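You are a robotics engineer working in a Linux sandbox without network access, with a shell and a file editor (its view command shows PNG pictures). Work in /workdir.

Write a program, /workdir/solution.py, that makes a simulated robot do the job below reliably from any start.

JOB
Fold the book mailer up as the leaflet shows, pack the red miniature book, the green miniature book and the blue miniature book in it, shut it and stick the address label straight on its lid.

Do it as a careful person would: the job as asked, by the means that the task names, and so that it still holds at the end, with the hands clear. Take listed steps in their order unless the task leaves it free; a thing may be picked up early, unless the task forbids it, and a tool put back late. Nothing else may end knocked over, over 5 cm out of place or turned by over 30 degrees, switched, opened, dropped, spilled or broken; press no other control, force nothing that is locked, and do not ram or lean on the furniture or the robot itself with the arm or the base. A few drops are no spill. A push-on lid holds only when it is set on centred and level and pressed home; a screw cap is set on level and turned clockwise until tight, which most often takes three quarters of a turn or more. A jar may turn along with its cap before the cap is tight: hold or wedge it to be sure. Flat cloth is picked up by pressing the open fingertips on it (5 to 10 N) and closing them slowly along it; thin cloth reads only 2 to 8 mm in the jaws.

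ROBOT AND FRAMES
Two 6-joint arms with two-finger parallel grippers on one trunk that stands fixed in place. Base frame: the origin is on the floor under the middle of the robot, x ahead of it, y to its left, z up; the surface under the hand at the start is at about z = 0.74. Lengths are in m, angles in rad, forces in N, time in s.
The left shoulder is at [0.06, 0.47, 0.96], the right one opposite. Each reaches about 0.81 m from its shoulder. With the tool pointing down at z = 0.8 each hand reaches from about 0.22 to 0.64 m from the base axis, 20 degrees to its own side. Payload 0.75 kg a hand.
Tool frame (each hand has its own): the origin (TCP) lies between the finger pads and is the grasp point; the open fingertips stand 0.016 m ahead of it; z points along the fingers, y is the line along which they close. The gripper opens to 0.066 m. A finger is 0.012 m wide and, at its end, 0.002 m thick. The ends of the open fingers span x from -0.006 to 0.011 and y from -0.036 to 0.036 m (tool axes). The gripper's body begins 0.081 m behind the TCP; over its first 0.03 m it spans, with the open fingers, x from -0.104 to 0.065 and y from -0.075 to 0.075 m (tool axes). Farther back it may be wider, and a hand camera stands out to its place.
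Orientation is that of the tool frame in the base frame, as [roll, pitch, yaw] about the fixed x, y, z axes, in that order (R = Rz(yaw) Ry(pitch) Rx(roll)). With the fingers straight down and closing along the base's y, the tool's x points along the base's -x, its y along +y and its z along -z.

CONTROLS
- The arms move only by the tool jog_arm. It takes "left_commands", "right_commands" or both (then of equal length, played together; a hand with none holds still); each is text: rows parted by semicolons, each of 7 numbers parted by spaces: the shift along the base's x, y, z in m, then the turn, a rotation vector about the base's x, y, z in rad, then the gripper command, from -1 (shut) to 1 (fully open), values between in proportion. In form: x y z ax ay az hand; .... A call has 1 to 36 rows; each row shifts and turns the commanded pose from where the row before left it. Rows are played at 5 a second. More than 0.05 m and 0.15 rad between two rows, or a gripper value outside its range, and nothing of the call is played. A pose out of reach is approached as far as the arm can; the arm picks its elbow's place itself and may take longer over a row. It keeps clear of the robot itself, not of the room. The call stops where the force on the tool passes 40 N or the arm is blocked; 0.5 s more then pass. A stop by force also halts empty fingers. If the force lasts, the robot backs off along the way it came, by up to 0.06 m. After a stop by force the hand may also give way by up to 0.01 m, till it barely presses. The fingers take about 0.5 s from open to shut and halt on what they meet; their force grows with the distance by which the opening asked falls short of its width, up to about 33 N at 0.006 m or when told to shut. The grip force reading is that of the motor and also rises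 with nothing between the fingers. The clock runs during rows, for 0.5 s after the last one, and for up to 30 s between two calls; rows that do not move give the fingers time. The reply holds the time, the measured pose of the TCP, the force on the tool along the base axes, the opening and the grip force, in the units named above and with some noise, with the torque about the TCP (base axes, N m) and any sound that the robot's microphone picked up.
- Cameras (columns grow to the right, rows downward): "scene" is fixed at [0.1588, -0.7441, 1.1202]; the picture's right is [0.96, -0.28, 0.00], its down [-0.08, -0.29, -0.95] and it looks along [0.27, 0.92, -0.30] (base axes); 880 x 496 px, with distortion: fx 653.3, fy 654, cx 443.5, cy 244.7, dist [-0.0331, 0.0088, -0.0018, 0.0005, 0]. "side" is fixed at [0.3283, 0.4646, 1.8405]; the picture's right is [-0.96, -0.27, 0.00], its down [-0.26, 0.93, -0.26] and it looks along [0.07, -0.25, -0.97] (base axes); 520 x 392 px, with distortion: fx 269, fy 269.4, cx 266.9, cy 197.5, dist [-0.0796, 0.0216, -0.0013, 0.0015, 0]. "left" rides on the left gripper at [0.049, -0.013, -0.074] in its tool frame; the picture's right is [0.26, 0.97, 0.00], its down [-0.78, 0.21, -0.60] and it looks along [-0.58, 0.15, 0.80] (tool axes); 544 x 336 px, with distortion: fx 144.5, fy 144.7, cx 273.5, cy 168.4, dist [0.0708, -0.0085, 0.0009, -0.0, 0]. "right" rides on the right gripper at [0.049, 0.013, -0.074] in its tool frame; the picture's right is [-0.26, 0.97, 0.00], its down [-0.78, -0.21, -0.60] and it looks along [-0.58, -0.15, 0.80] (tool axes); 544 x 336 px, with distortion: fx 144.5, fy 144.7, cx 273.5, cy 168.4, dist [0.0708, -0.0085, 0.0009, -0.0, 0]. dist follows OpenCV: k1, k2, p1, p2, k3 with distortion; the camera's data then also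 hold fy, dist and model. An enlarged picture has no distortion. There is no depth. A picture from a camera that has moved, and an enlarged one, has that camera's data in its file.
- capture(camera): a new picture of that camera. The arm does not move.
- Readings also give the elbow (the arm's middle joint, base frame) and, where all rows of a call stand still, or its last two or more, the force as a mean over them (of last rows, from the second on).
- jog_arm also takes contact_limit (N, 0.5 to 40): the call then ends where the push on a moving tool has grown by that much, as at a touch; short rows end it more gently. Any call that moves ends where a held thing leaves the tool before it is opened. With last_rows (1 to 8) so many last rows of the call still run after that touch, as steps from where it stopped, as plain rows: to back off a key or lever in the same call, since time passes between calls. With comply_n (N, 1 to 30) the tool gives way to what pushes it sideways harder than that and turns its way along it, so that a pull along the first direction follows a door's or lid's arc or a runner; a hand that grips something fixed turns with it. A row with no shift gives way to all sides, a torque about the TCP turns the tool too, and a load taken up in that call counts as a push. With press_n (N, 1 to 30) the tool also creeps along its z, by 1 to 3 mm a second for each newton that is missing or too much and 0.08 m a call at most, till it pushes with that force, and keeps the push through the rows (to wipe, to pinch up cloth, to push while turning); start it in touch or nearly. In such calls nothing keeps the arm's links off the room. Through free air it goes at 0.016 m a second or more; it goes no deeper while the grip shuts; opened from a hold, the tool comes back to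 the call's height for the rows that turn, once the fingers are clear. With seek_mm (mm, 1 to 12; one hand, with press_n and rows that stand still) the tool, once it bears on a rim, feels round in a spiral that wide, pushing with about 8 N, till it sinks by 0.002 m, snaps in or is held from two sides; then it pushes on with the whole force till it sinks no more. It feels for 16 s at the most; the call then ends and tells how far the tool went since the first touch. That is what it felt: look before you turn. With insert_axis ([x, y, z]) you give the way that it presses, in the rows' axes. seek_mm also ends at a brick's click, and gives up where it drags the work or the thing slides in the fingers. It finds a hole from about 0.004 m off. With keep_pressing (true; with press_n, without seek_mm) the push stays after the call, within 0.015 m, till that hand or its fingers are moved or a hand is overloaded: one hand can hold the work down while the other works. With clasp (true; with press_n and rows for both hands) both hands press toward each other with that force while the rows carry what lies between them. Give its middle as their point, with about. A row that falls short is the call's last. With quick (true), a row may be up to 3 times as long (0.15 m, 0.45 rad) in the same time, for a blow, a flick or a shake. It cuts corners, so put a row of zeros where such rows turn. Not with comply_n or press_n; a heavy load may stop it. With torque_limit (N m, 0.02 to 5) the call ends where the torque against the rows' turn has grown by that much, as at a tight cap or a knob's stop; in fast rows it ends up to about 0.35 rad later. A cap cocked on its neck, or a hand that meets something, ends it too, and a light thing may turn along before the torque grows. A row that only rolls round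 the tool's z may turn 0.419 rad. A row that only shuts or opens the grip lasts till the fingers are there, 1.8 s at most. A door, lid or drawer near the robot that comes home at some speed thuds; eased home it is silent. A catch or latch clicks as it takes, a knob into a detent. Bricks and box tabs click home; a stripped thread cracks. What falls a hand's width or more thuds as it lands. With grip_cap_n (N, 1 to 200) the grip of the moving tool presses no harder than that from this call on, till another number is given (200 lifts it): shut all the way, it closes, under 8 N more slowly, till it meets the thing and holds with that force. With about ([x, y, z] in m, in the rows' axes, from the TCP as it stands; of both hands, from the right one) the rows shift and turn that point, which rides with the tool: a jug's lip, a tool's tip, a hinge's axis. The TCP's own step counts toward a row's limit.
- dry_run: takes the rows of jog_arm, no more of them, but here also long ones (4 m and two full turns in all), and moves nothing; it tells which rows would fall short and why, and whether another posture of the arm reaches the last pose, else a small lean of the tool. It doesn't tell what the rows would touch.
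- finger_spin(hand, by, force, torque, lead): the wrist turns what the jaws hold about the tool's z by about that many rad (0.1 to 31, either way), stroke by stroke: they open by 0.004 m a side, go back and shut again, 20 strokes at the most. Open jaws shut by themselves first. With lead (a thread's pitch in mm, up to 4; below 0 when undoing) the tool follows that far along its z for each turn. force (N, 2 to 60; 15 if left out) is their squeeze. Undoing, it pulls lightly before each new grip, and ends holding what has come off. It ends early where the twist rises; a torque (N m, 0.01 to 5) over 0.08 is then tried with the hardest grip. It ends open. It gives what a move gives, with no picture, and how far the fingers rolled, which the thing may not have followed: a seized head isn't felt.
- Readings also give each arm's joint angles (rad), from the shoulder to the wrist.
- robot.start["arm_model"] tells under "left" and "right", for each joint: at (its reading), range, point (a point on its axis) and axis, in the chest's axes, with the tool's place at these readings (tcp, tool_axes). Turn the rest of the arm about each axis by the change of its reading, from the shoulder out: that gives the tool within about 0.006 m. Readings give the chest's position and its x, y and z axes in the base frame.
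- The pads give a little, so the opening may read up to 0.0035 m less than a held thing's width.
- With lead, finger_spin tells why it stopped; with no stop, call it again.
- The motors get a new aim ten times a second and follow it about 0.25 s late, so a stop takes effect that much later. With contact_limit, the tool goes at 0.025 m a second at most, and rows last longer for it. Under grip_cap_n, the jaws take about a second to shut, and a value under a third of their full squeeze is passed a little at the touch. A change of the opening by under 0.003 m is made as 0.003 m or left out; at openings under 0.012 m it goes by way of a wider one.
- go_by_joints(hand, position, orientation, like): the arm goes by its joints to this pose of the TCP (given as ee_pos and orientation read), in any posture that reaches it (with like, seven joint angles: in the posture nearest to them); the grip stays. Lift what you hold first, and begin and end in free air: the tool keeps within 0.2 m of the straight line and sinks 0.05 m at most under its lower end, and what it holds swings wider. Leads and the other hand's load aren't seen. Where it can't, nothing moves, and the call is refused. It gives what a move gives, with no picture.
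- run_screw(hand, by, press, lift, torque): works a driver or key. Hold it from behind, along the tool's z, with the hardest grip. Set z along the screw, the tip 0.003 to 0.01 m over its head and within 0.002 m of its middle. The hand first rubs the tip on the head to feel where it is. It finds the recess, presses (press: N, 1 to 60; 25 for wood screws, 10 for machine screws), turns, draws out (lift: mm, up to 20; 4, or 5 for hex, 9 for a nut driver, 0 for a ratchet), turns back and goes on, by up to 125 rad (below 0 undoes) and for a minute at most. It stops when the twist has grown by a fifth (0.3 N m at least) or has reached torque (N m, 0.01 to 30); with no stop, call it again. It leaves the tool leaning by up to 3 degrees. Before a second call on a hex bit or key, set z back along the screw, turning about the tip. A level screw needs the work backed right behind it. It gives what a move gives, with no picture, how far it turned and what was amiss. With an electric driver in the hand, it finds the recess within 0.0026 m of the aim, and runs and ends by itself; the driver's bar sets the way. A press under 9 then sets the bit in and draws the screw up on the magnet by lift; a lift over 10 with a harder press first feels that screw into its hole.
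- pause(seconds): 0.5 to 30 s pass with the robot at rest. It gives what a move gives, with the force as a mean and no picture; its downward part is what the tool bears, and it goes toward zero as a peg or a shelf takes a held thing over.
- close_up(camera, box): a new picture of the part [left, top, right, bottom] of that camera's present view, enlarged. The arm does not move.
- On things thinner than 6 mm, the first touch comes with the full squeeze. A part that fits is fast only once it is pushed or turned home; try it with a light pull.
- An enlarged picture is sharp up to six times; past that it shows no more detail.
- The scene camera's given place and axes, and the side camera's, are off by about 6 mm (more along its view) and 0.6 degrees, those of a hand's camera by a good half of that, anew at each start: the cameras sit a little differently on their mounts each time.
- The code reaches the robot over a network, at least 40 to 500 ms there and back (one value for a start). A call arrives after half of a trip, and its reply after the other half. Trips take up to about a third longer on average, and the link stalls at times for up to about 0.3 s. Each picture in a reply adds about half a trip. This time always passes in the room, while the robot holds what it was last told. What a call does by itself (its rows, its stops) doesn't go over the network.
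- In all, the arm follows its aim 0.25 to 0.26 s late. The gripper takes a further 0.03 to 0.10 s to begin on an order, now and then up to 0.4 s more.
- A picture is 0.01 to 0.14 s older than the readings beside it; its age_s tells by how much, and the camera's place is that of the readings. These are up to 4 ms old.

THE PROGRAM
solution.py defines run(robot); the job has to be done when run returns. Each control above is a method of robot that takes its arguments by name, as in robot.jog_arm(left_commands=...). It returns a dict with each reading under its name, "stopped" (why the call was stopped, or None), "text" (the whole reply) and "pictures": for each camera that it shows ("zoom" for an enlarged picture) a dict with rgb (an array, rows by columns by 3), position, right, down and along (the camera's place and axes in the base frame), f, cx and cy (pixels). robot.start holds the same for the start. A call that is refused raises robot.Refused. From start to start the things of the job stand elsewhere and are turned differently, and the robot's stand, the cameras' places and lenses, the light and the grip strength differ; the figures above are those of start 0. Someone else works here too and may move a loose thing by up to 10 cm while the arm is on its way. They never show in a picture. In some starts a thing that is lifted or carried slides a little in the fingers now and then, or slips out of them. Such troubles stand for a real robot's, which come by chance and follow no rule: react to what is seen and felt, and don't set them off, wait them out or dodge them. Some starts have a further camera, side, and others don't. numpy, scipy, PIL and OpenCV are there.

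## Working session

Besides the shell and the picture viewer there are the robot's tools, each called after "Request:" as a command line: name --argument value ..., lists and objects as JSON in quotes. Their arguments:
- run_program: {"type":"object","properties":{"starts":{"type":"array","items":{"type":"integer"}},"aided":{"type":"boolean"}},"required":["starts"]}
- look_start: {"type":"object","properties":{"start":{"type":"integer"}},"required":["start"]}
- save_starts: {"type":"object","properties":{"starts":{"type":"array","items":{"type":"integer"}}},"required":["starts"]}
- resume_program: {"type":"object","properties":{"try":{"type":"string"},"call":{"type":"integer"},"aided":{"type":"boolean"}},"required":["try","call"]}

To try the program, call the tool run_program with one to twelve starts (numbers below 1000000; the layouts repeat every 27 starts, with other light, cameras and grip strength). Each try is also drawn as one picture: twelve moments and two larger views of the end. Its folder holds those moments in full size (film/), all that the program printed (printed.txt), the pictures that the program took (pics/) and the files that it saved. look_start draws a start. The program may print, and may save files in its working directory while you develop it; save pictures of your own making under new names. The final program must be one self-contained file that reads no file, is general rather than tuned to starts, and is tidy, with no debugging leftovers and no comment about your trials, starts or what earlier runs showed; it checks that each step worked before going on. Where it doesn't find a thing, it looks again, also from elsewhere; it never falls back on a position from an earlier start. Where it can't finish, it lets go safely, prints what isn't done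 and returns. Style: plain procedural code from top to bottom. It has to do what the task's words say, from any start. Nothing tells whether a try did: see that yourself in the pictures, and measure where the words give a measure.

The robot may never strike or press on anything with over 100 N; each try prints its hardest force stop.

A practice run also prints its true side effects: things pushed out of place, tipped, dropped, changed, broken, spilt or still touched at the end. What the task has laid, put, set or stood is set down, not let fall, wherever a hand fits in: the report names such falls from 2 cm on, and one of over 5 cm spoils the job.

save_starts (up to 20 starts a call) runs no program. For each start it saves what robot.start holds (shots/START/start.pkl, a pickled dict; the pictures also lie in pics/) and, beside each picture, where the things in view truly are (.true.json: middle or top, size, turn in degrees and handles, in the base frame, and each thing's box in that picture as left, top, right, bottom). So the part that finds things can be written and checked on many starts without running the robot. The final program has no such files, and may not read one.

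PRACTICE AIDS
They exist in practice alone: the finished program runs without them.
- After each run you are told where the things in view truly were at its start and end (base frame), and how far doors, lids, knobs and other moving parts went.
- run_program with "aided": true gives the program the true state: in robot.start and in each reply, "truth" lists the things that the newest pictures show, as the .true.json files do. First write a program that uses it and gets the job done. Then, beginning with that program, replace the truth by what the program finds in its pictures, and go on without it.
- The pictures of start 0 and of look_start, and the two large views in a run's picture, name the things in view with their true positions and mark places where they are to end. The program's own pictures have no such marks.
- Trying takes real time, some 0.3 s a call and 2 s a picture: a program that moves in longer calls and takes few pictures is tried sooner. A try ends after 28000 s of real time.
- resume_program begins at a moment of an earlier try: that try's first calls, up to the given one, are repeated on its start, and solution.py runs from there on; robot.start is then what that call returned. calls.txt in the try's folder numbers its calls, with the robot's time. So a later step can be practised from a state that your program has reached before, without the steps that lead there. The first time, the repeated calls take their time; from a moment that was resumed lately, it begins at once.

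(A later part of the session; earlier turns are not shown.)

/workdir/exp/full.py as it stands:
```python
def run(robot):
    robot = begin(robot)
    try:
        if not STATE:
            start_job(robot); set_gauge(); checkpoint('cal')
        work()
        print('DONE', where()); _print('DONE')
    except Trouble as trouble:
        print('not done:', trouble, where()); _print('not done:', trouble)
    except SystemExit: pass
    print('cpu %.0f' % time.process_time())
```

Request:
run_program --starts '[15,0,1,3,5]' --aided true

```text
start 15: the program ran to its end; ended at 609 s after 329 calls; force stops 2, the hardest at 40 N; side effects: none; picture: runs/083_start15/film.png
truly, at the start (base frame, m): book mailer middle [0.338, 0.037, 0.741], turned -91.0 degrees; miniature book middle [0.586, 0.341, 0.76], turned 4.0 degrees; book mailer inside top [0.342, 0.036, 0.743], turned -91.0 degrees; miniature book middle [0.572, 0.448, 0.76], turned 7.0 degrees; miniature book middle [0.559, 0.555, 0.76], turned 10.0 degrees; address label middle [0.358, -0.263, 0.815], turned -94.0 degrees; book mailer back wall middle [0.422, 0.036, 0.741], turned to -0.0 degrees (shut 90.0, open 0.0); book mailer right outer wall middle [0.337, -0.098, 0.741], turned to -0.0 degrees (shut 90.0, open 0.0); book mailer front wall middle [0.256, 0.037, 0.741], turned to 0.0 degrees (shut 90.0, open 0.0); book mailer right back ear middle [0.419, -0.087, 0.741], turned to 0.0 degrees (shut 90.0, open 0.0); book mailer right front ear middle [0.256, -0.085, 0.741], turned to -0.0 degrees (shut 90.0, open 0.0); book mailer right wall top middle [0.337, -0.133, 0.741], turned to -0.0 degrees (shut 90.0, open 0.0); book mailer lid middle [0.503, 0.035, 0.741],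 turned to -0.0 degrees (shut 90.0, open 0.0); book mailer right inner wall middle [0.336, -0.167, 0.741], turned to -0.0 degrees (shut 90.0, open 0.0); book mailer right lid wing middle [0.502, -0.08, 0.741], turned to 0.0 degrees (shut 90.0, open 0.0); book mailer left outer wall middle [0.34, 0.172, 0.741], turned to -0.0 degrees (shut 90.0, open 0.0)
truly, at the end (base frame, m): book mailer middle [0.427, 0.061, 0.741], turned -89.0 degrees; miniature book middle [0.586, 0.341, 0.76], turned 4.0 degrees; book mailer inside top [0.431, 0.061, 0.743], turned -89.0 degrees; miniature book middle [0.572, 0.448, 0.76], turned 7.0 degrees; miniature book middle [0.559, 0.555, 0.76], turned 10.0 degrees; address label middle [0.358, -0.263, 0.815], turned -94.0 degrees; book mailer left inner wall middle [0.424, 0.209, 0.818], turned to 1.0 degrees (shut 90.0, open 0.0); book mailer right lid wing middle [0.493, -0.053, 0.854], turned to 6.9 degrees (shut 90.0, open 0.0); book mailer left lid wing middle [0.498, 0.177, 0.852], turned to -14.3 degrees (shut 90.0, open 0.0); book mailer left wall top middle [0.424, 0.214, 0.784], turned to 58.3 degrees (shut 90.0, open 0.0); book mailer right front ear middle [0.367, -0.062, 0.77], turned to -10.2 degrees (shut 90.0, open 0.0); book mailer left outer wall middle [0.425, 0.189, 0.761], turned to 38.1 degrees (shut 90.0, open 0.0); book mailer right inner wall middle [0.43, -0.143, 0.742], turned to 0.2 degrees (shut 90.0, open 0.0); book mailer left front ear middle [0.389, 0.156, 0.776], turned to 101.1 degrees (shut 90.0, open 0.0); book mailer right wall top middle [0.43, -0.109, 0.742], turned to -0.3 degrees (shut 90.0, open 0.0); label feeder middle [0.401, -0.266, 0.777], turned -94.0 degrees
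truly, parts that move: book mailer back wall turns from 90 (shut) to 0 (open) degrees: -0 at the start, -0 to 98.5 on the way, 81.8 at the end; book mailer right outer wall turns from 90 (shut) to 0 (open) degrees: -0 at the start, -0 to 1.3 on the way, 0.1 at the end; book mailer front wall turns from 90 (shut) to 0 (open) degrees: 0 at the start, 0 to 145.4 on the way, 77.1 at the end; book mailer right back ear turns from 90 (shut) to 0 (open) degrees: 0 at the start, -21.1 to 0 on the way, -5.5 at the end; book mailer right front ear turns from 90 (shut) to 0 (open) degrees: -0 at the start, -21.6 to -0 on the way, -10.2 at the end; book mailer right wall top turns from 90 (shut) to 0 (open) degrees: -0 at the start, -0.4 to 0.1 on the way, -0.3 at the end; book mailer lid turns from 90 (shut) to 0 (open) degrees: -0 at the start, -2.4 to 2.2 on the way, 0.7 at the end; book mailer right inner wall turns from 90 (shut) to 0 (open) degrees: -0 at the start, -0 to 0.4 on the way, 0.2 at the end
not done: could not roll the left wall in

start 0: the program ran to its end; ended at 540 s after 336 calls; force stops 3, the hardest at 40 N; side effects: none; picture: runs/083_start0/film.png
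truly, at the start (base frame, m): book mailer middle [0.327, 0.038, 0.741], turned -117.0 degrees; miniature book middle [0.472, 0.386, 0.76], turned 3.0 degrees; book mailer inside top [0.33, 0.036, 0.743], turned -117.0 degrees; miniature book middle [0.462, 0.494, 0.76], turned 6.0 degrees; miniature book middle [0.452, 0.601, 0.76], turned 9.0 degrees; address label middle [0.397, -0.266, 0.815], turned -104.0 degrees; book mailer front wall middle [0.253, 0.075, 0.741], turned to 0.0 degrees (shut 90.0, open 0.0); book mailer right front ear middle [0.199, -0.035, 0.741], turned to -0.0 degrees (shut 90.0, open 0.0); book mailer right outer wall middle [0.266, -0.083, 0.741], turned to -0.0 degrees (shut 90.0, open 0.0); book mailer back wall middle [0.401, 0.001, 0.741], turned to -0.0 degrees (shut 90.0, open 0.0); book mailer right wall top middle [0.25, -0.114, 0.741], turned to -0.0 degrees (shut 90.0, open 0.0); book board middle [0.462, 0.494, 0.746], turned 6.0 degrees; book mailer right back ear middle [0.344, -0.108, 0.741], turned to 0.0 degrees (shut 90.0, open 0.0); book mailer left front ear middle [0.309, 0.184, 0.741], turned to -0.0 degrees (shut 90.0, open 0.0); book mailer left outer wall middle [0.387, 0.159, 0.741], turned to -0.0 degrees (shut 90.0, open 0.0); book mailer right inner wall middle [0.235, -0.144, 0.741], turned to -0.0 degrees (shut 90.0, open 0.0)
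truly, at the end (base frame, m): book mailer middle [0.39, 0.067, 0.741], turned -89.0 degrees; miniature book middle [0.472, 0.386, 0.76], turned 3.0 degrees; book mailer inside top [0.394, 0.067, 0.743], turned -89.0 degrees; miniature book middle [0.462, 0.494, 0.76], turned 6.0 degrees; miniature book middle [0.452, 0.601, 0.76], turned 9.0 degrees; address label middle [0.397, -0.266, 0.815], turned -104.0 degrees; book mailer left inner wall middle [0.388, 0.204, 0.824], turned to 1.5 degrees (shut 90.0, open 0.0); book mailer right lid wing middle [0.462, -0.047, 0.853], turned to 1.5 degrees (shut 90.0, open 0.0); book mailer left wall top middle [0.388, 0.213, 0.791], turned to 56.2 degrees (shut 90.0, open 0.0); book mailer left lid wing middle [0.465, 0.182, 0.852], turned to -14.0 degrees (shut 90.0, open 0.0); book mailer left outer wall middle [0.388, 0.192, 0.765], turned to 46.7 degrees (shut 90.0, open 0.0); book mailer left front ear middle [0.352, 0.166, 0.776], turned to 91.3 degrees (shut 90.0, open 0.0); book mailer right front ear middle [0.33, -0.056, 0.77], turned to -6.7 degrees (shut 90.0, open 0.0); book mailer right inner wall middle [0.392, -0.137, 0.742], turned to 0.3 degrees (shut 90.0, open 0.0); book mailer right wall top middle [0.392, -0.103, 0.742], turned to -0.3 degrees (shut 90.0, open 0.0); book mailer right back ear middle [0.451, -0.055, 0.771], turned to -6.5 degrees (shut 90.0, open 0.0)
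truly, parts that move: book mailer front wall turns from 90 (shut) to 0 (open) degrees: 0 at the start, 0 to 144.2 on the way, 76.3 at the end; book mailer right front ear turns from 90 (shut) to 0 (open) degrees: -0 at the start, -22.2 to -0 on the way, -6.7 at the end; book mailer right outer wall turns from 90 (shut) to 0 (open) degrees: -0 at the start, -0 to 3.2 on the way, 0 at the end; book mailer back wall turns from 90 (shut) to 0 (open) degrees: -0 at the start, -0 to 95.8 on the way, 79.7 at the end; book mailer right wall top turns from 90 (shut) to 0 (open) degrees: -0 at the start, -0.5 to 0.3 on the way, -0.3 at the end; book mailer right back ear turns from 90 (shut) to 0 (open) degrees: 0 at the start, -25.2 to 0.1 on the way, -6.5 at the end; book mailer left front ear turns from 90 (shut) to 0 (open) degrees: -0 at the start, -22.2 to 172 on the way, 91.3 at the end; book mailer left outer wall turns from 90 (shut) to 0 (open) degrees: -0 at the start, -0 to 91 on the way, 46.7 at the end
not done: could not roll the left wall in

start 1: the program ran to its end; ended at 621 s after 327 calls; force stops 1, the hardest at 40 N; side effects: none; picture: runs/083_start1/film.png
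truly, at the start (base frame, m): book mailer middle [0.299, 0.062, 0.741], turned -113.0 degrees; miniature book middle [0.384, 0.587, 0.76], turned -166.0 degrees; book mailer inside top [0.302, 0.06, 0.743], turned -113.0 degrees; miniature book middle [0.415, 0.484, 0.76], turned -163.0 degrees; miniature book middle [0.446, 0.38, 0.76], turned -160.0 degrees; address label middle [0.336, -0.321, 0.815], turned -54.0 degrees; book mailer right outer wall middle [0.246, -0.062, 0.741], turned to -0.0 degrees (shut 90.0, open 0.0); book mailer back wall middle [0.375, 0.03, 0.741], turned to -0.0 degrees (shut 90.0, open 0.0); book mailer front wall middle [0.222, 0.094, 0.741], turned to 0.0 degrees (shut 90.0, open 0.0); book mailer right back ear middle [0.326, -0.083, 0.741], turned to 0.0 degrees (shut 90.0, open 0.0); book mailer right front ear middle [0.176, -0.019, 0.741], turned to -0.0 degrees (shut 90.0, open 0.0); book mailer right wall top middle [0.233, -0.095, 0.741], turned to -0.0 degrees (shut 90.0, open 0.0); book mailer right inner wall middle [0.22, -0.126, 0.741], turned to -0.0 degrees (shut 90.0, open 0.0); book mailer lid middle [0.45, -0.002, 0.741], turned to -0.0 degrees (shut 90.0, open 0.0); book mailer right lid wing middle [0.405, -0.108, 0.741], turned to 0.0 degrees (shut 90.0, open 0.0); book mailer left outer wall middle [0.351, 0.186, 0.741], turned to -0.0 degrees (shut 90.0, open 0.0)
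truly, at the end (base frame, m): book mailer middle [0.378, 0.062, 0.741], turned -88.0 degrees; miniature book middle [0.384, 0.587, 0.76], turned -166.0 degrees; book mailer inside top [0.382, 0.062, 0.743], turned -88.0 degrees; miniature book middle [0.415, 0.484, 0.76], turned -163.0 degrees; miniature book middle [0.446, 0.38, 0.76], turned -160.0 degrees; address label middle [0.336, -0.321, 0.815], turned -54.0 degrees; book mailer right lid wing middle [0.453, -0.051, 0.852], turned to 1.2 degrees (shut 90.0, open 0.0); book mailer left wall top middle [0.374, 0.205, 0.794], turned to 34.9 degrees (shut 90.0, open 0.0); book mailer left inner wall middle [0.375, 0.176, 0.809], turned to 71.7 degrees (shut 90.0, open 0.0); book mailer left lid wing middle [0.452, 0.179, 0.851], turned to -12.0 degrees (shut 90.0, open 0.0); book mailer left outer wall middle [0.375, 0.185, 0.766], turned to 51.4 degrees (shut 90.0, open 0.0); book mailer right front ear middle [0.319, -0.062, 0.77], turned to -9.6 degrees (shut 90.0, open 0.0); book mailer right inner wall middle [0.384, -0.142, 0.742], turned to 0.3 degrees (shut 90.0, open 0.0); book mailer left front ear middle [0.339, 0.159, 0.776], turned to 95.3 degrees (shut 90.0, open 0.0); book mailer right wall top middle [0.383, -0.108, 0.742], turned to -0.3 degrees (shut 90.0, open 0.0); book mailer left back ear middle [0.41, 0.163, 0.775], turned to 90.1 degrees (shut 90.0, open 0.0)
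truly, parts that move: book mailer right outer wall turns from 90 (shut) to 0 (open) degrees: -0 at the start, -0 to 1.6 on the way, 0.2 at the end; book mailer back wall turns from 90 (shut) to 0 (open) degrees: -0 at the start, -0 to 97 on the way, 78.6 at the end; book mailer front wall turns from 90 (shut) to 0 (open) degrees: 0 at the start, 0 to 144.4 on the way, 76.7 at the end; book mailer right back ear turns from 90 (shut) to 0 (open) degrees: 0 at the start, -18.7 to 0.1 on the way, -3.7 at the end; book mailer right front ear turns from 90 (shut) to 0 (open) degrees: -0 at the start, -19.1 to -0 on the way, -9.6 at the end; book mailer right wall top turns from 90 (shut) to 0 (open) degrees: -0 at the start, -0.4 to 0.1 on the way, -0.3 at the end; book mailer right inner wall turns from 90 (shut) to 0 (open) degrees: -0 at the start, -0 to 0.4 on the way, 0.3 at the end; book mailer lid turns from 90 (shut) to 0 (open) degrees: -0 at the start, -1.1 to 2.2 on the way, 1.3 at the end
not done: could not roll the left wall in

start 3: the program ran to its end; ended at 525 s after 309 calls; force stops 3, the hardest at 40 N; side effects: none; picture: runs/083_start3/film.png
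truly, at the start (base frame, m): book mailer middle [0.316, 0.017, 0.741], turned -103.0 degrees; miniature book middle [0.381, 0.541, 0.76], turned -170.0 degrees; book mailer inside top [0.32, 0.016, 0.743], turned -103.0 degrees; miniature book middle [0.406, 0.436, 0.76], turned -167.0 degrees; miniature book middle [0.43, 0.331, 0.76], turned -164.0 degrees; address label middle [0.35, -0.328, 0.815], turned -105.0 degrees; book board middle [0.406, 0.436, 0.746], turned -167.0 degrees; book mailer front wall middle [0.236, 0.035, 0.741], turned to 0.0 degrees (shut 90.0, open 0.0); book mailer right outer wall middle [0.287, -0.114, 0.741], turned to -0.0 degrees (shut 90.0, open 0.0); book mailer back wall middle [0.398, -0.001, 0.741], turned to -0.0 degrees (shut 90.0, open 0.0); book mailer right front ear middle [0.21, -0.084, 0.741], turned to -0.0 degrees (shut 90.0, open 0.0); book mailer right back ear middle [0.369, -0.12, 0.741], turned to 0.0 degrees (shut 90.0, open 0.0); book mailer right wall top middle [0.279, -0.148, 0.741], turned to -0.0 degrees (shut 90.0, open 0.0); book mailer left front ear middle [0.264, 0.155, 0.741], turned to -0.0 degrees (shut 90.0, open 0.0); book mailer left outer wall middle [0.346, 0.149, 0.741], turned to -0.0 degrees (shut 90.0, open 0.0); book mailer right inner wall middle [0.272, -0.182, 0.741], turned to -0.0 degrees (shut 90.0, open 0.0)
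truly, at the end (base frame, m): book mailer middle [0.369, 0.009, 0.741], turned -92.0 degrees; miniature book middle [0.381, 0.541, 0.76], turned -170.0 degrees; book mailer inside top [0.373, 0.009, 0.743], turned -92.0 degrees; miniature book middle [0.406, 0.436, 0.76], turned -167.0 degrees; miniature book middle [0.43, 0.331, 0.76], turned -164.0 degrees; address label middle [0.35, -0.328, 0.815], turned -105.0 degrees; book mailer left inner wall middle [0.373, 0.157, 0.817], turned to 1.5 degrees (shut 90.0, open 0.0); book mailer right lid wing middle [0.44, -0.108, 0.852], turned to -9.3 degrees (shut 90.0, open 0.0); book mailer left lid wing middle [0.441, 0.122, 0.853], turned to 6.4 degrees (shut 90.0, open 0.0); book mailer left wall top middle [0.374, 0.161, 0.784], turned to 58.6 degrees (shut 90.0, open 0.0); book mailer right front ear middle [0.304, -0.112, 0.77], turned to -6.2 degrees (shut 90.0, open 0.0); book mailer right inner wall middle [0.362, -0.195, 0.742], turned to -0.0 degrees (shut 90.0, open 0.0); book mailer left outer wall middle [0.373, 0.137, 0.761], turned to 38.0 degrees (shut 90.0, open 0.0); book mailer right wall top middle [0.363, -0.161, 0.742], turned to 0.0 degrees (shut 90.0, open 0.0); book mailer left front ear middle [0.334, 0.106, 0.776], turned to 101.0 degrees (shut 90.0, open 0.0); book mailer right back ear middle [0.424, -0.115, 0.771], turned to -5.6 degrees (shut 90.0, open 0.0)
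truly, parts that move: book mailer front wall turns from 90 (shut) to 0 (open) degrees: 0 at the start, 0 to 144 on the way, 75.6 at the end; book mailer right outer wall turns from 90 (shut) to 0 (open) degrees: -0 at the start, -0 to 1.2 on the way, 0.1 at the end; book mailer back wall turns from 90 (shut) to 0 (open) degrees: -0 at the start, -0 to 98.4 on the way, 83.6 at the end; book mailer right front ear turns from 90 (shut) to 0 (open) degrees: -0 at the start, -21.4 to -0 on the way, -6.2 at the end; book mailer right back ear turns from 90 (shut) to 0 (open) degrees: 0 at the start, -23.3 to 0.1 on the way, -5.6 at the end; book mailer right wall top turns from 90 (shut) to 0 (open) degrees: -0 at the start, -0 to 0.1 on the way, 0 at the end; book mailer left front ear turns from 90 (shut) to 0 (open) degrees: -0 at the start, -21.4 to 172 on the way, 101 at the end; book mailer left outer wall turns from 90 (shut) to 0 (open) degrees: -0 at the start, -0.6 to 80 on the way, 38 at the end
not done: could not roll the left wall in

start 5: the program ran to its end; ended at 590 s after 326 calls; force stops 0; side effects: none; picture: runs/083_start5/film.png
truly, at the start (base frame, m): book mailer middle [0.307, 0.048, 0.741], turned -121.0 degrees; miniature book middle [0.54, 0.433, 0.76], turned 91.0 degrees; book mailer inside top [0.311, 0.046, 0.743], turned -121.0 degrees; miniature book middle [0.432, 0.426, 0.76], turned 94.0 degrees; miniature book middle [0.324, 0.42, 0.76], turned 97.0 degrees; address label middle [0.324, -0.312, 0.815], turned -63.0 degrees; book mailer right outer wall middle [0.238, -0.068, 0.741], turned to -0.0 degrees (shut 90.0, open 0.0); book mailer back wall middle [0.379, 0.006, 0.741], turned to -0.0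 degrees (shut 90.0, open 0.0); book mailer front wall middle [0.236, 0.09, 0.741], turned to 0.0 degrees (shut 90.0, open 0.0); book mailer right back ear middle [0.315, -0.099, 0.741], turned to 0.0 degrees (shut 90.0, open 0.0); book mailer right front ear middle [0.175, -0.016, 0.741], turned to -0.0 degrees (shut 90.0, open 0.0); book mailer right wall top middle [0.221, -0.098, 0.741], turned to -0.0 degrees (shut 90.0, open 0.0); book board middle [0.432, 0.426, 0.746], turned 94.0 degrees; book mailer right inner wall middle [0.203, -0.127, 0.741], turned to -0.0 degrees (shut 90.0, open 0.0); book mailer lid middle [0.449, -0.036, 0.741], turned to -0.0 degrees (shut 90.0, open 0.0); book mailer right lid wing middle [0.39, -0.135, 0.741], turned to 0.0 degrees (shut 90.0, open 0.0)
truly, at the end (base frame, m): book mailer middle [0.311, 0.138, 0.741], turned -91.0 degrees; miniature book middle [0.54, 0.433, 0.76], turned 91.0 degrees; book mailer inside top [0.315, 0.138, 0.743], turned -91.0 degrees; miniature book middle [0.432, 0.426, 0.76], turned 94.0 degrees; miniature book middle [0.324, 0.42, 0.76], turned 97.0 degrees; address label middle [0.324, -0.312, 0.815], turned -63.0 degrees; book mailer right lid wing middle [0.379, 0.022, 0.853], turned to 1.1 degrees (shut 90.0, open 0.0); book mailer left wall top middle [0.313, 0.281, 0.794], turned to 34.0 degrees (shut 90.0, open 0.0); book mailer left lid wing middle [0.385, 0.252, 0.852], turned to -5.3 degrees (shut 90.0, open 0.0); book mailer left inner wall middle [0.313, 0.253, 0.81], turned to 71.3 degrees (shut 90.0, open 0.0); book mailer left outer wall middle [0.313, 0.261, 0.766], turned to 51.7 degrees (shut 90.0, open 0.0); book mailer right front ear middle [0.246, 0.017, 0.77], turned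 to -9.7 degrees (shut 90.0, open 0.0); book mailer left front ear middle [0.276, 0.238, 0.776], turned to 92.2 degrees (shut 90.0, open 0.0); book mailer right inner wall middle [0.307, -0.065, 0.742], turned to 0.3 degrees (shut 90.0, open 0.0); book mailer right wall top middle [0.308, -0.032, 0.742], turned to -0.4 degrees (shut 90.0, open 0.0); book mailer left back ear middle [0.347, 0.238, 0.775], turned to 89.9 degrees (shut 90.0, open 0.0)
truly, parts that move: book mailer right outer wall turns from 90 (shut) to 0 (open) degrees: -0 at the start, -0 to 1.9 on the way, 0 at the end; book mailer back wall turns from 90 (shut) to 0 (open) degrees: -0 at the start, -0 to 93.9 on the way, 79.6 at the end; book mailer front wall turns from 90 (shut) to 0 (open) degrees: 0 at the start, 0 to 144.8 on the way, 76.8 at the end; book mailer right back ear turns from 90 (shut) to 0 (open) degrees: 0 at the start, -23.2 to 0.1 on the way, -6 at the end; book mailer right front ear turns from 90 (shut) to 0 (open) degrees: -0 at the start, -20 to -0 on the way, -9.7 at the end; book mailer right wall top turns from 90 (shut) to 0 (open) degrees: -0 at the start, -0.4 to 0.1 on the way, -0.4 at the end; book mailer right inner wall turns from 90 (shut) to 0 (open) degrees: -0 at the start, -0 to 0.4 on the way, 0.3 at the end; book mailer lid turns from 90 (shut) to 0 (open) degrees: -0 at the start, -1.7 to 2.2 on the way, 1.4 at the end
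not done: could not roll the left wall in
```

```bash
cd /workdir; for n in 15 0 3; do cut -c1-190 runs/083_start$n/out.txt | grep -v plan | tail -n +3; echo; done; grep -n "163, 13" runs/083_start15/solution.py
```

```text
>> raise the front wall [83, 141s] 351,44,-88 B=34 RW=9
>> fold the left back ear in [151, 269s] 434,55,-77 B=73 F=77 LBE=-7 LFE=-10 LW=-14 RBE=-13 RFE=-10 RW=9
>> fold the left front ear in [171, 306s] 426,62,-73 B=81 F=90 LBE=100 LFE=-10 LW=-19 RBE=-7 RFE=-10 RW=6
>> raise the left wall [189, 342s] 433,63,-91 B=78 F=89 LBE=100 LFE=100 LW=-19 RBE=-7 RFE=-10 RW=6
>> roll the left wall in [200, 367s] 439,65,-91 B=73 F=89 LBE=100 LFE=101 LO=50 LT=26 LW=-19 RBE=-7 RFE=-10 RW=6
   misfit 21
   misfit 21
   squeezed 3.0
>> fold the left back ear in #2 [236, 435s] 439,66,-92 B=81 F=77 LBE=6 LFE=82 LT=26 LW=-19 RBE=-7 RFE=-10 RW=8
>> raise the left wall #2 [261, 486s] 430,67,-89 B=82 F=90 LBE=100 LFE=82 LT=26 LW=-14 RBE=-7 RFE=-10 RW=8
>> roll the left wall in #2 [272, 511s] 431,65,-89 B=77 F=89 LBE=100 LFE=82 LO=34 LT=34 LW=-14 RBE=-7 RFE=-10 RW=8
   STOP 289 roll_flap:1648 stopped in row 9 (left hand): th {'left': 12} ('l', [80, -12, 68], [6.2, -4.8, 5.2], [39, 28, 99, 15, 42, -142])
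trying to roll the left wall in: stopped in row 9 (left hand): the force on the tool passed its limit at 40 N (the readings are from after the stop); the commanded pose is now the measured o
>> roll the left wall in #3 [302, 564s] 427,63,-88 B=90 F=77 LBE=100 LFE=101 LO=34 LT=56 LW=-14 L=-17 RBE=-6 RFE=-10 RW=8
   STOP 316 roll_flap:1648 stopped in row 9 (left hand): th {'left': 12} ('l', [82, -12, 70], [5.2, -5.1, 4.9], [39, 27, 100, 16, 41, -144])
trying to roll the left wall in: stopped in row 9 (left hand): the force on the tool passed its limit at 40 N (the readings are from after the stop); the commanded pose is now the measured o
not done: could not roll the left wall in 426,62,-89 B=90 F=77 LBE=100 LFE=101 LO=38 LT=58 LW=-14 L=-18 RBE=-6 RFE=-10 RW=7
cpu 33

>> raise the front wall [83, 127s] 334,48,-93 B=34 LW=8
   STOP 120 raise_front:1436 stopped in row 5 (right hand): t {'right': 5} ('r', [21, 9, 47], [-1.6, -0.3, 4.1], [66, 51, 68, -47, 51, -4])
>> fold the left back ear in [152, 238s] 415,43,-73 B=78 F=76 LBE=-10 LFE=-7 LW=-15 RBE=-13 RFE=-7
>> fold the left front ear in [178, 280s] 395,59,-82 B=78 F=88 LBE=100 LFE=-7 LW=-16 RBE=-10 RFE=-7
>> fold the left front ear in #2 [191, 300s] 421,38,-98 B=73 F=92 LBE=100 LFE=27 LW=-16 RBE=-10 RFE=-7
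>> raise the left wall [206, 328s] 411,47,-90 B=72 F=90 LBE=100 LFE=101 LW=-16 RBE=-10 RFE=-7
>> roll the left wall in [217, 350s] 414,44,-91 B=56 F=90 LBE=100 LFE=101 LO=40 LT=15 LW=-16 RBE=-6 RFE=-7
   misfit 11
trying to roll the left wall in: the mailer has been moved
>> fold the left back ear in #2 [243, 390s] 419,82,-98 B=78 F=76 LBE=47 LFE=101 LO=17 LT=14 LW=-16 RBE=-8 RFE=-7
>> raise the left wall #2 [269, 431s] 403,75,-86 B=76 F=89 LBE=100 LFE=101 LO=18 LT=35 LW=-14 RBE=-8 RFE=-7
>> roll the left wall in #2 [280, 454s] 404,73,-86 B=74 F=90 LBE=100 LFE=101 LO=44 LT=18 LW=-14 RBE=-8 RFE=-7
   STOP 296 roll_flap:1648 stopped in row 8 (left hand): th {'left': 12} ('l', [85, -13, 68], [6.3, -4.0, 4.3], [38, 23, 109, 23, 38, -152])
trying to roll the left wall in: stopped in row 8 (left hand): the force on the tool passed its limit at 40 N (the readings are from after the stop); the commanded pose is now the measured o
>> roll the left wall in #3 [309, 500s] 400,71,-86 B=79 F=76 LBE=100 LFE=101 LO=44 LT=56 LW=-14 RBE=-6 RFE=-7
   STOP 323 roll_flap:1648 stopped in row 8 (left hand): th {'left': 12} ('l', [73, -21, 73], [5.0, -3.8, 4.8], [40, 22, 109, 24, 38, -151])
trying to roll the left wall in: stopped in row 8 (left hand): the force on the tool passed its limit at 40 N (the readings are from after the stop); the commanded pose is now the measured o
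not done: could not roll the left wall in 395,68,-89 B=79 F=76 LBE=100 LFE=91 LO=47 LT=56 LW=-14 RBE=-6 RFE=-7
cpu 37

>> raise the front wall [71, 112s] 325,16,-103 B=34 LW=9
   STOP 108 raise_front:1436 stopped in row 5 (right hand): t {'left': 5} ('r', [55, 33, 5], [2.0, 2.2, 0.5], [41, 48, 78, 35, 41, 9])
>> fold the left back ear in [137, 227s] 431,12,-105 B=79 F=75 LBE=-9 LFE=-6 LW=6 RBE=-9 RFE=-6 RW=-17
>> fold the left front ear in [160, 266s] 363,19,-79 B=80 F=88 LBE=100 LFE=-6 LW=7 RBE=-9 RFE=-6 RW=-17
>> raise the left wall [178, 299s] 380,5,-91 B=77 F=89 LBE=100 LFE=101 LW=7 RBE=-9 RFE=-6 RW=-17
>> roll the left wall in [189, 322s] 381,-1,-91 B=68 F=90 LBE=100 LFE=101 LO=50 LT=26 LW=7 RBE=-9 RFE=-6 RW=-17
   misfit 24
trying to roll the left wall in: the mailer has been moved
>> fold the left back ear in #2 [215, 363s] 386,25,-95 B=79 F=76 LBE=7 LFE=101 LT=20 LW=7 RBE=-6 RFE=-6 RW=-20
>> raise the left wall #2 [241, 410s] 376,12,-88 B=80 F=90 LBE=100 LFE=101 LT=20 LW=10 RBE=-6 RFE=-6 RW=-20
>> roll the left wall in #2 [252, 433s] 378,12,-88 B=75 F=90 LBE=100 LFE=101 LO=38 LT=30 LW=10 RBE=-6 RFE=-6 RW=-20
   STOP 269 roll_flap:1648 stopped in row 9 (left hand): th {'left': 12} ('l', [82, -16, 67], [3.6, -4.9, 5.1], [47, 29, 97, 13, 48, -140])
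trying to roll the left wall in: stopped in row 9 (left hand): the force on the tool passed its limit at 40 N (the readings are from after the stop); the commanded pose is now the measured o
>> roll the left wall in #3 [282, 482s] 377,9,-90 B=80 F=76 LBE=100 LFE=101 LO=38 LT=57 LW=6 RBE=-6 RFE=-6 RW=-12
   STOP 296 roll_flap:1648 stopped in row 9 (left hand): th {'left': 12} ('l', [81, -15, 67], [4.2, -5.4, 3.5], [47, 31, 94, 11, 50, -140])
trying to roll the left wall in: stopped in row 9 (left hand): the force on the tool passed its limit at 40 N (the readings are from after the stop); the commanded pose is now the measured o
not done: could not roll the left wall in 376,6,-92 B=80 F=76 LBE=100 LFE=101 LO=38 LT=59 LW=6 RBE=-6 RFE=-6 RW=-9
cpu 34

1436:    press(hand, *[under_front(hand, *x) for x in [(140, 5), (148, 10), (156, 11), (163, 13), (163, 13)]])
```

```bash
cd /workdir && wc -l dev/*.py exp/full.py
```

```text
    42 dev/a_head.py
   268 dev/b_arm.py
   100 dev/c_shape.py
   204 dev/d_way.py
   170 dev/e_cam.py
   118 dev/f_cal.py
   155 dev/g_find.py
    52 dev/h_things.py
   191 dev/i_place.py
   169 dev/j_fold.py
   191 dev/k_side.py
   169 dev/l_pack.py
   133 dev/m_shut.py
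   106 dev/n_label.py
    85 dev/y_run.py
   100 dev/z_dev.py
    11 exp/full.py
  2264 total
```

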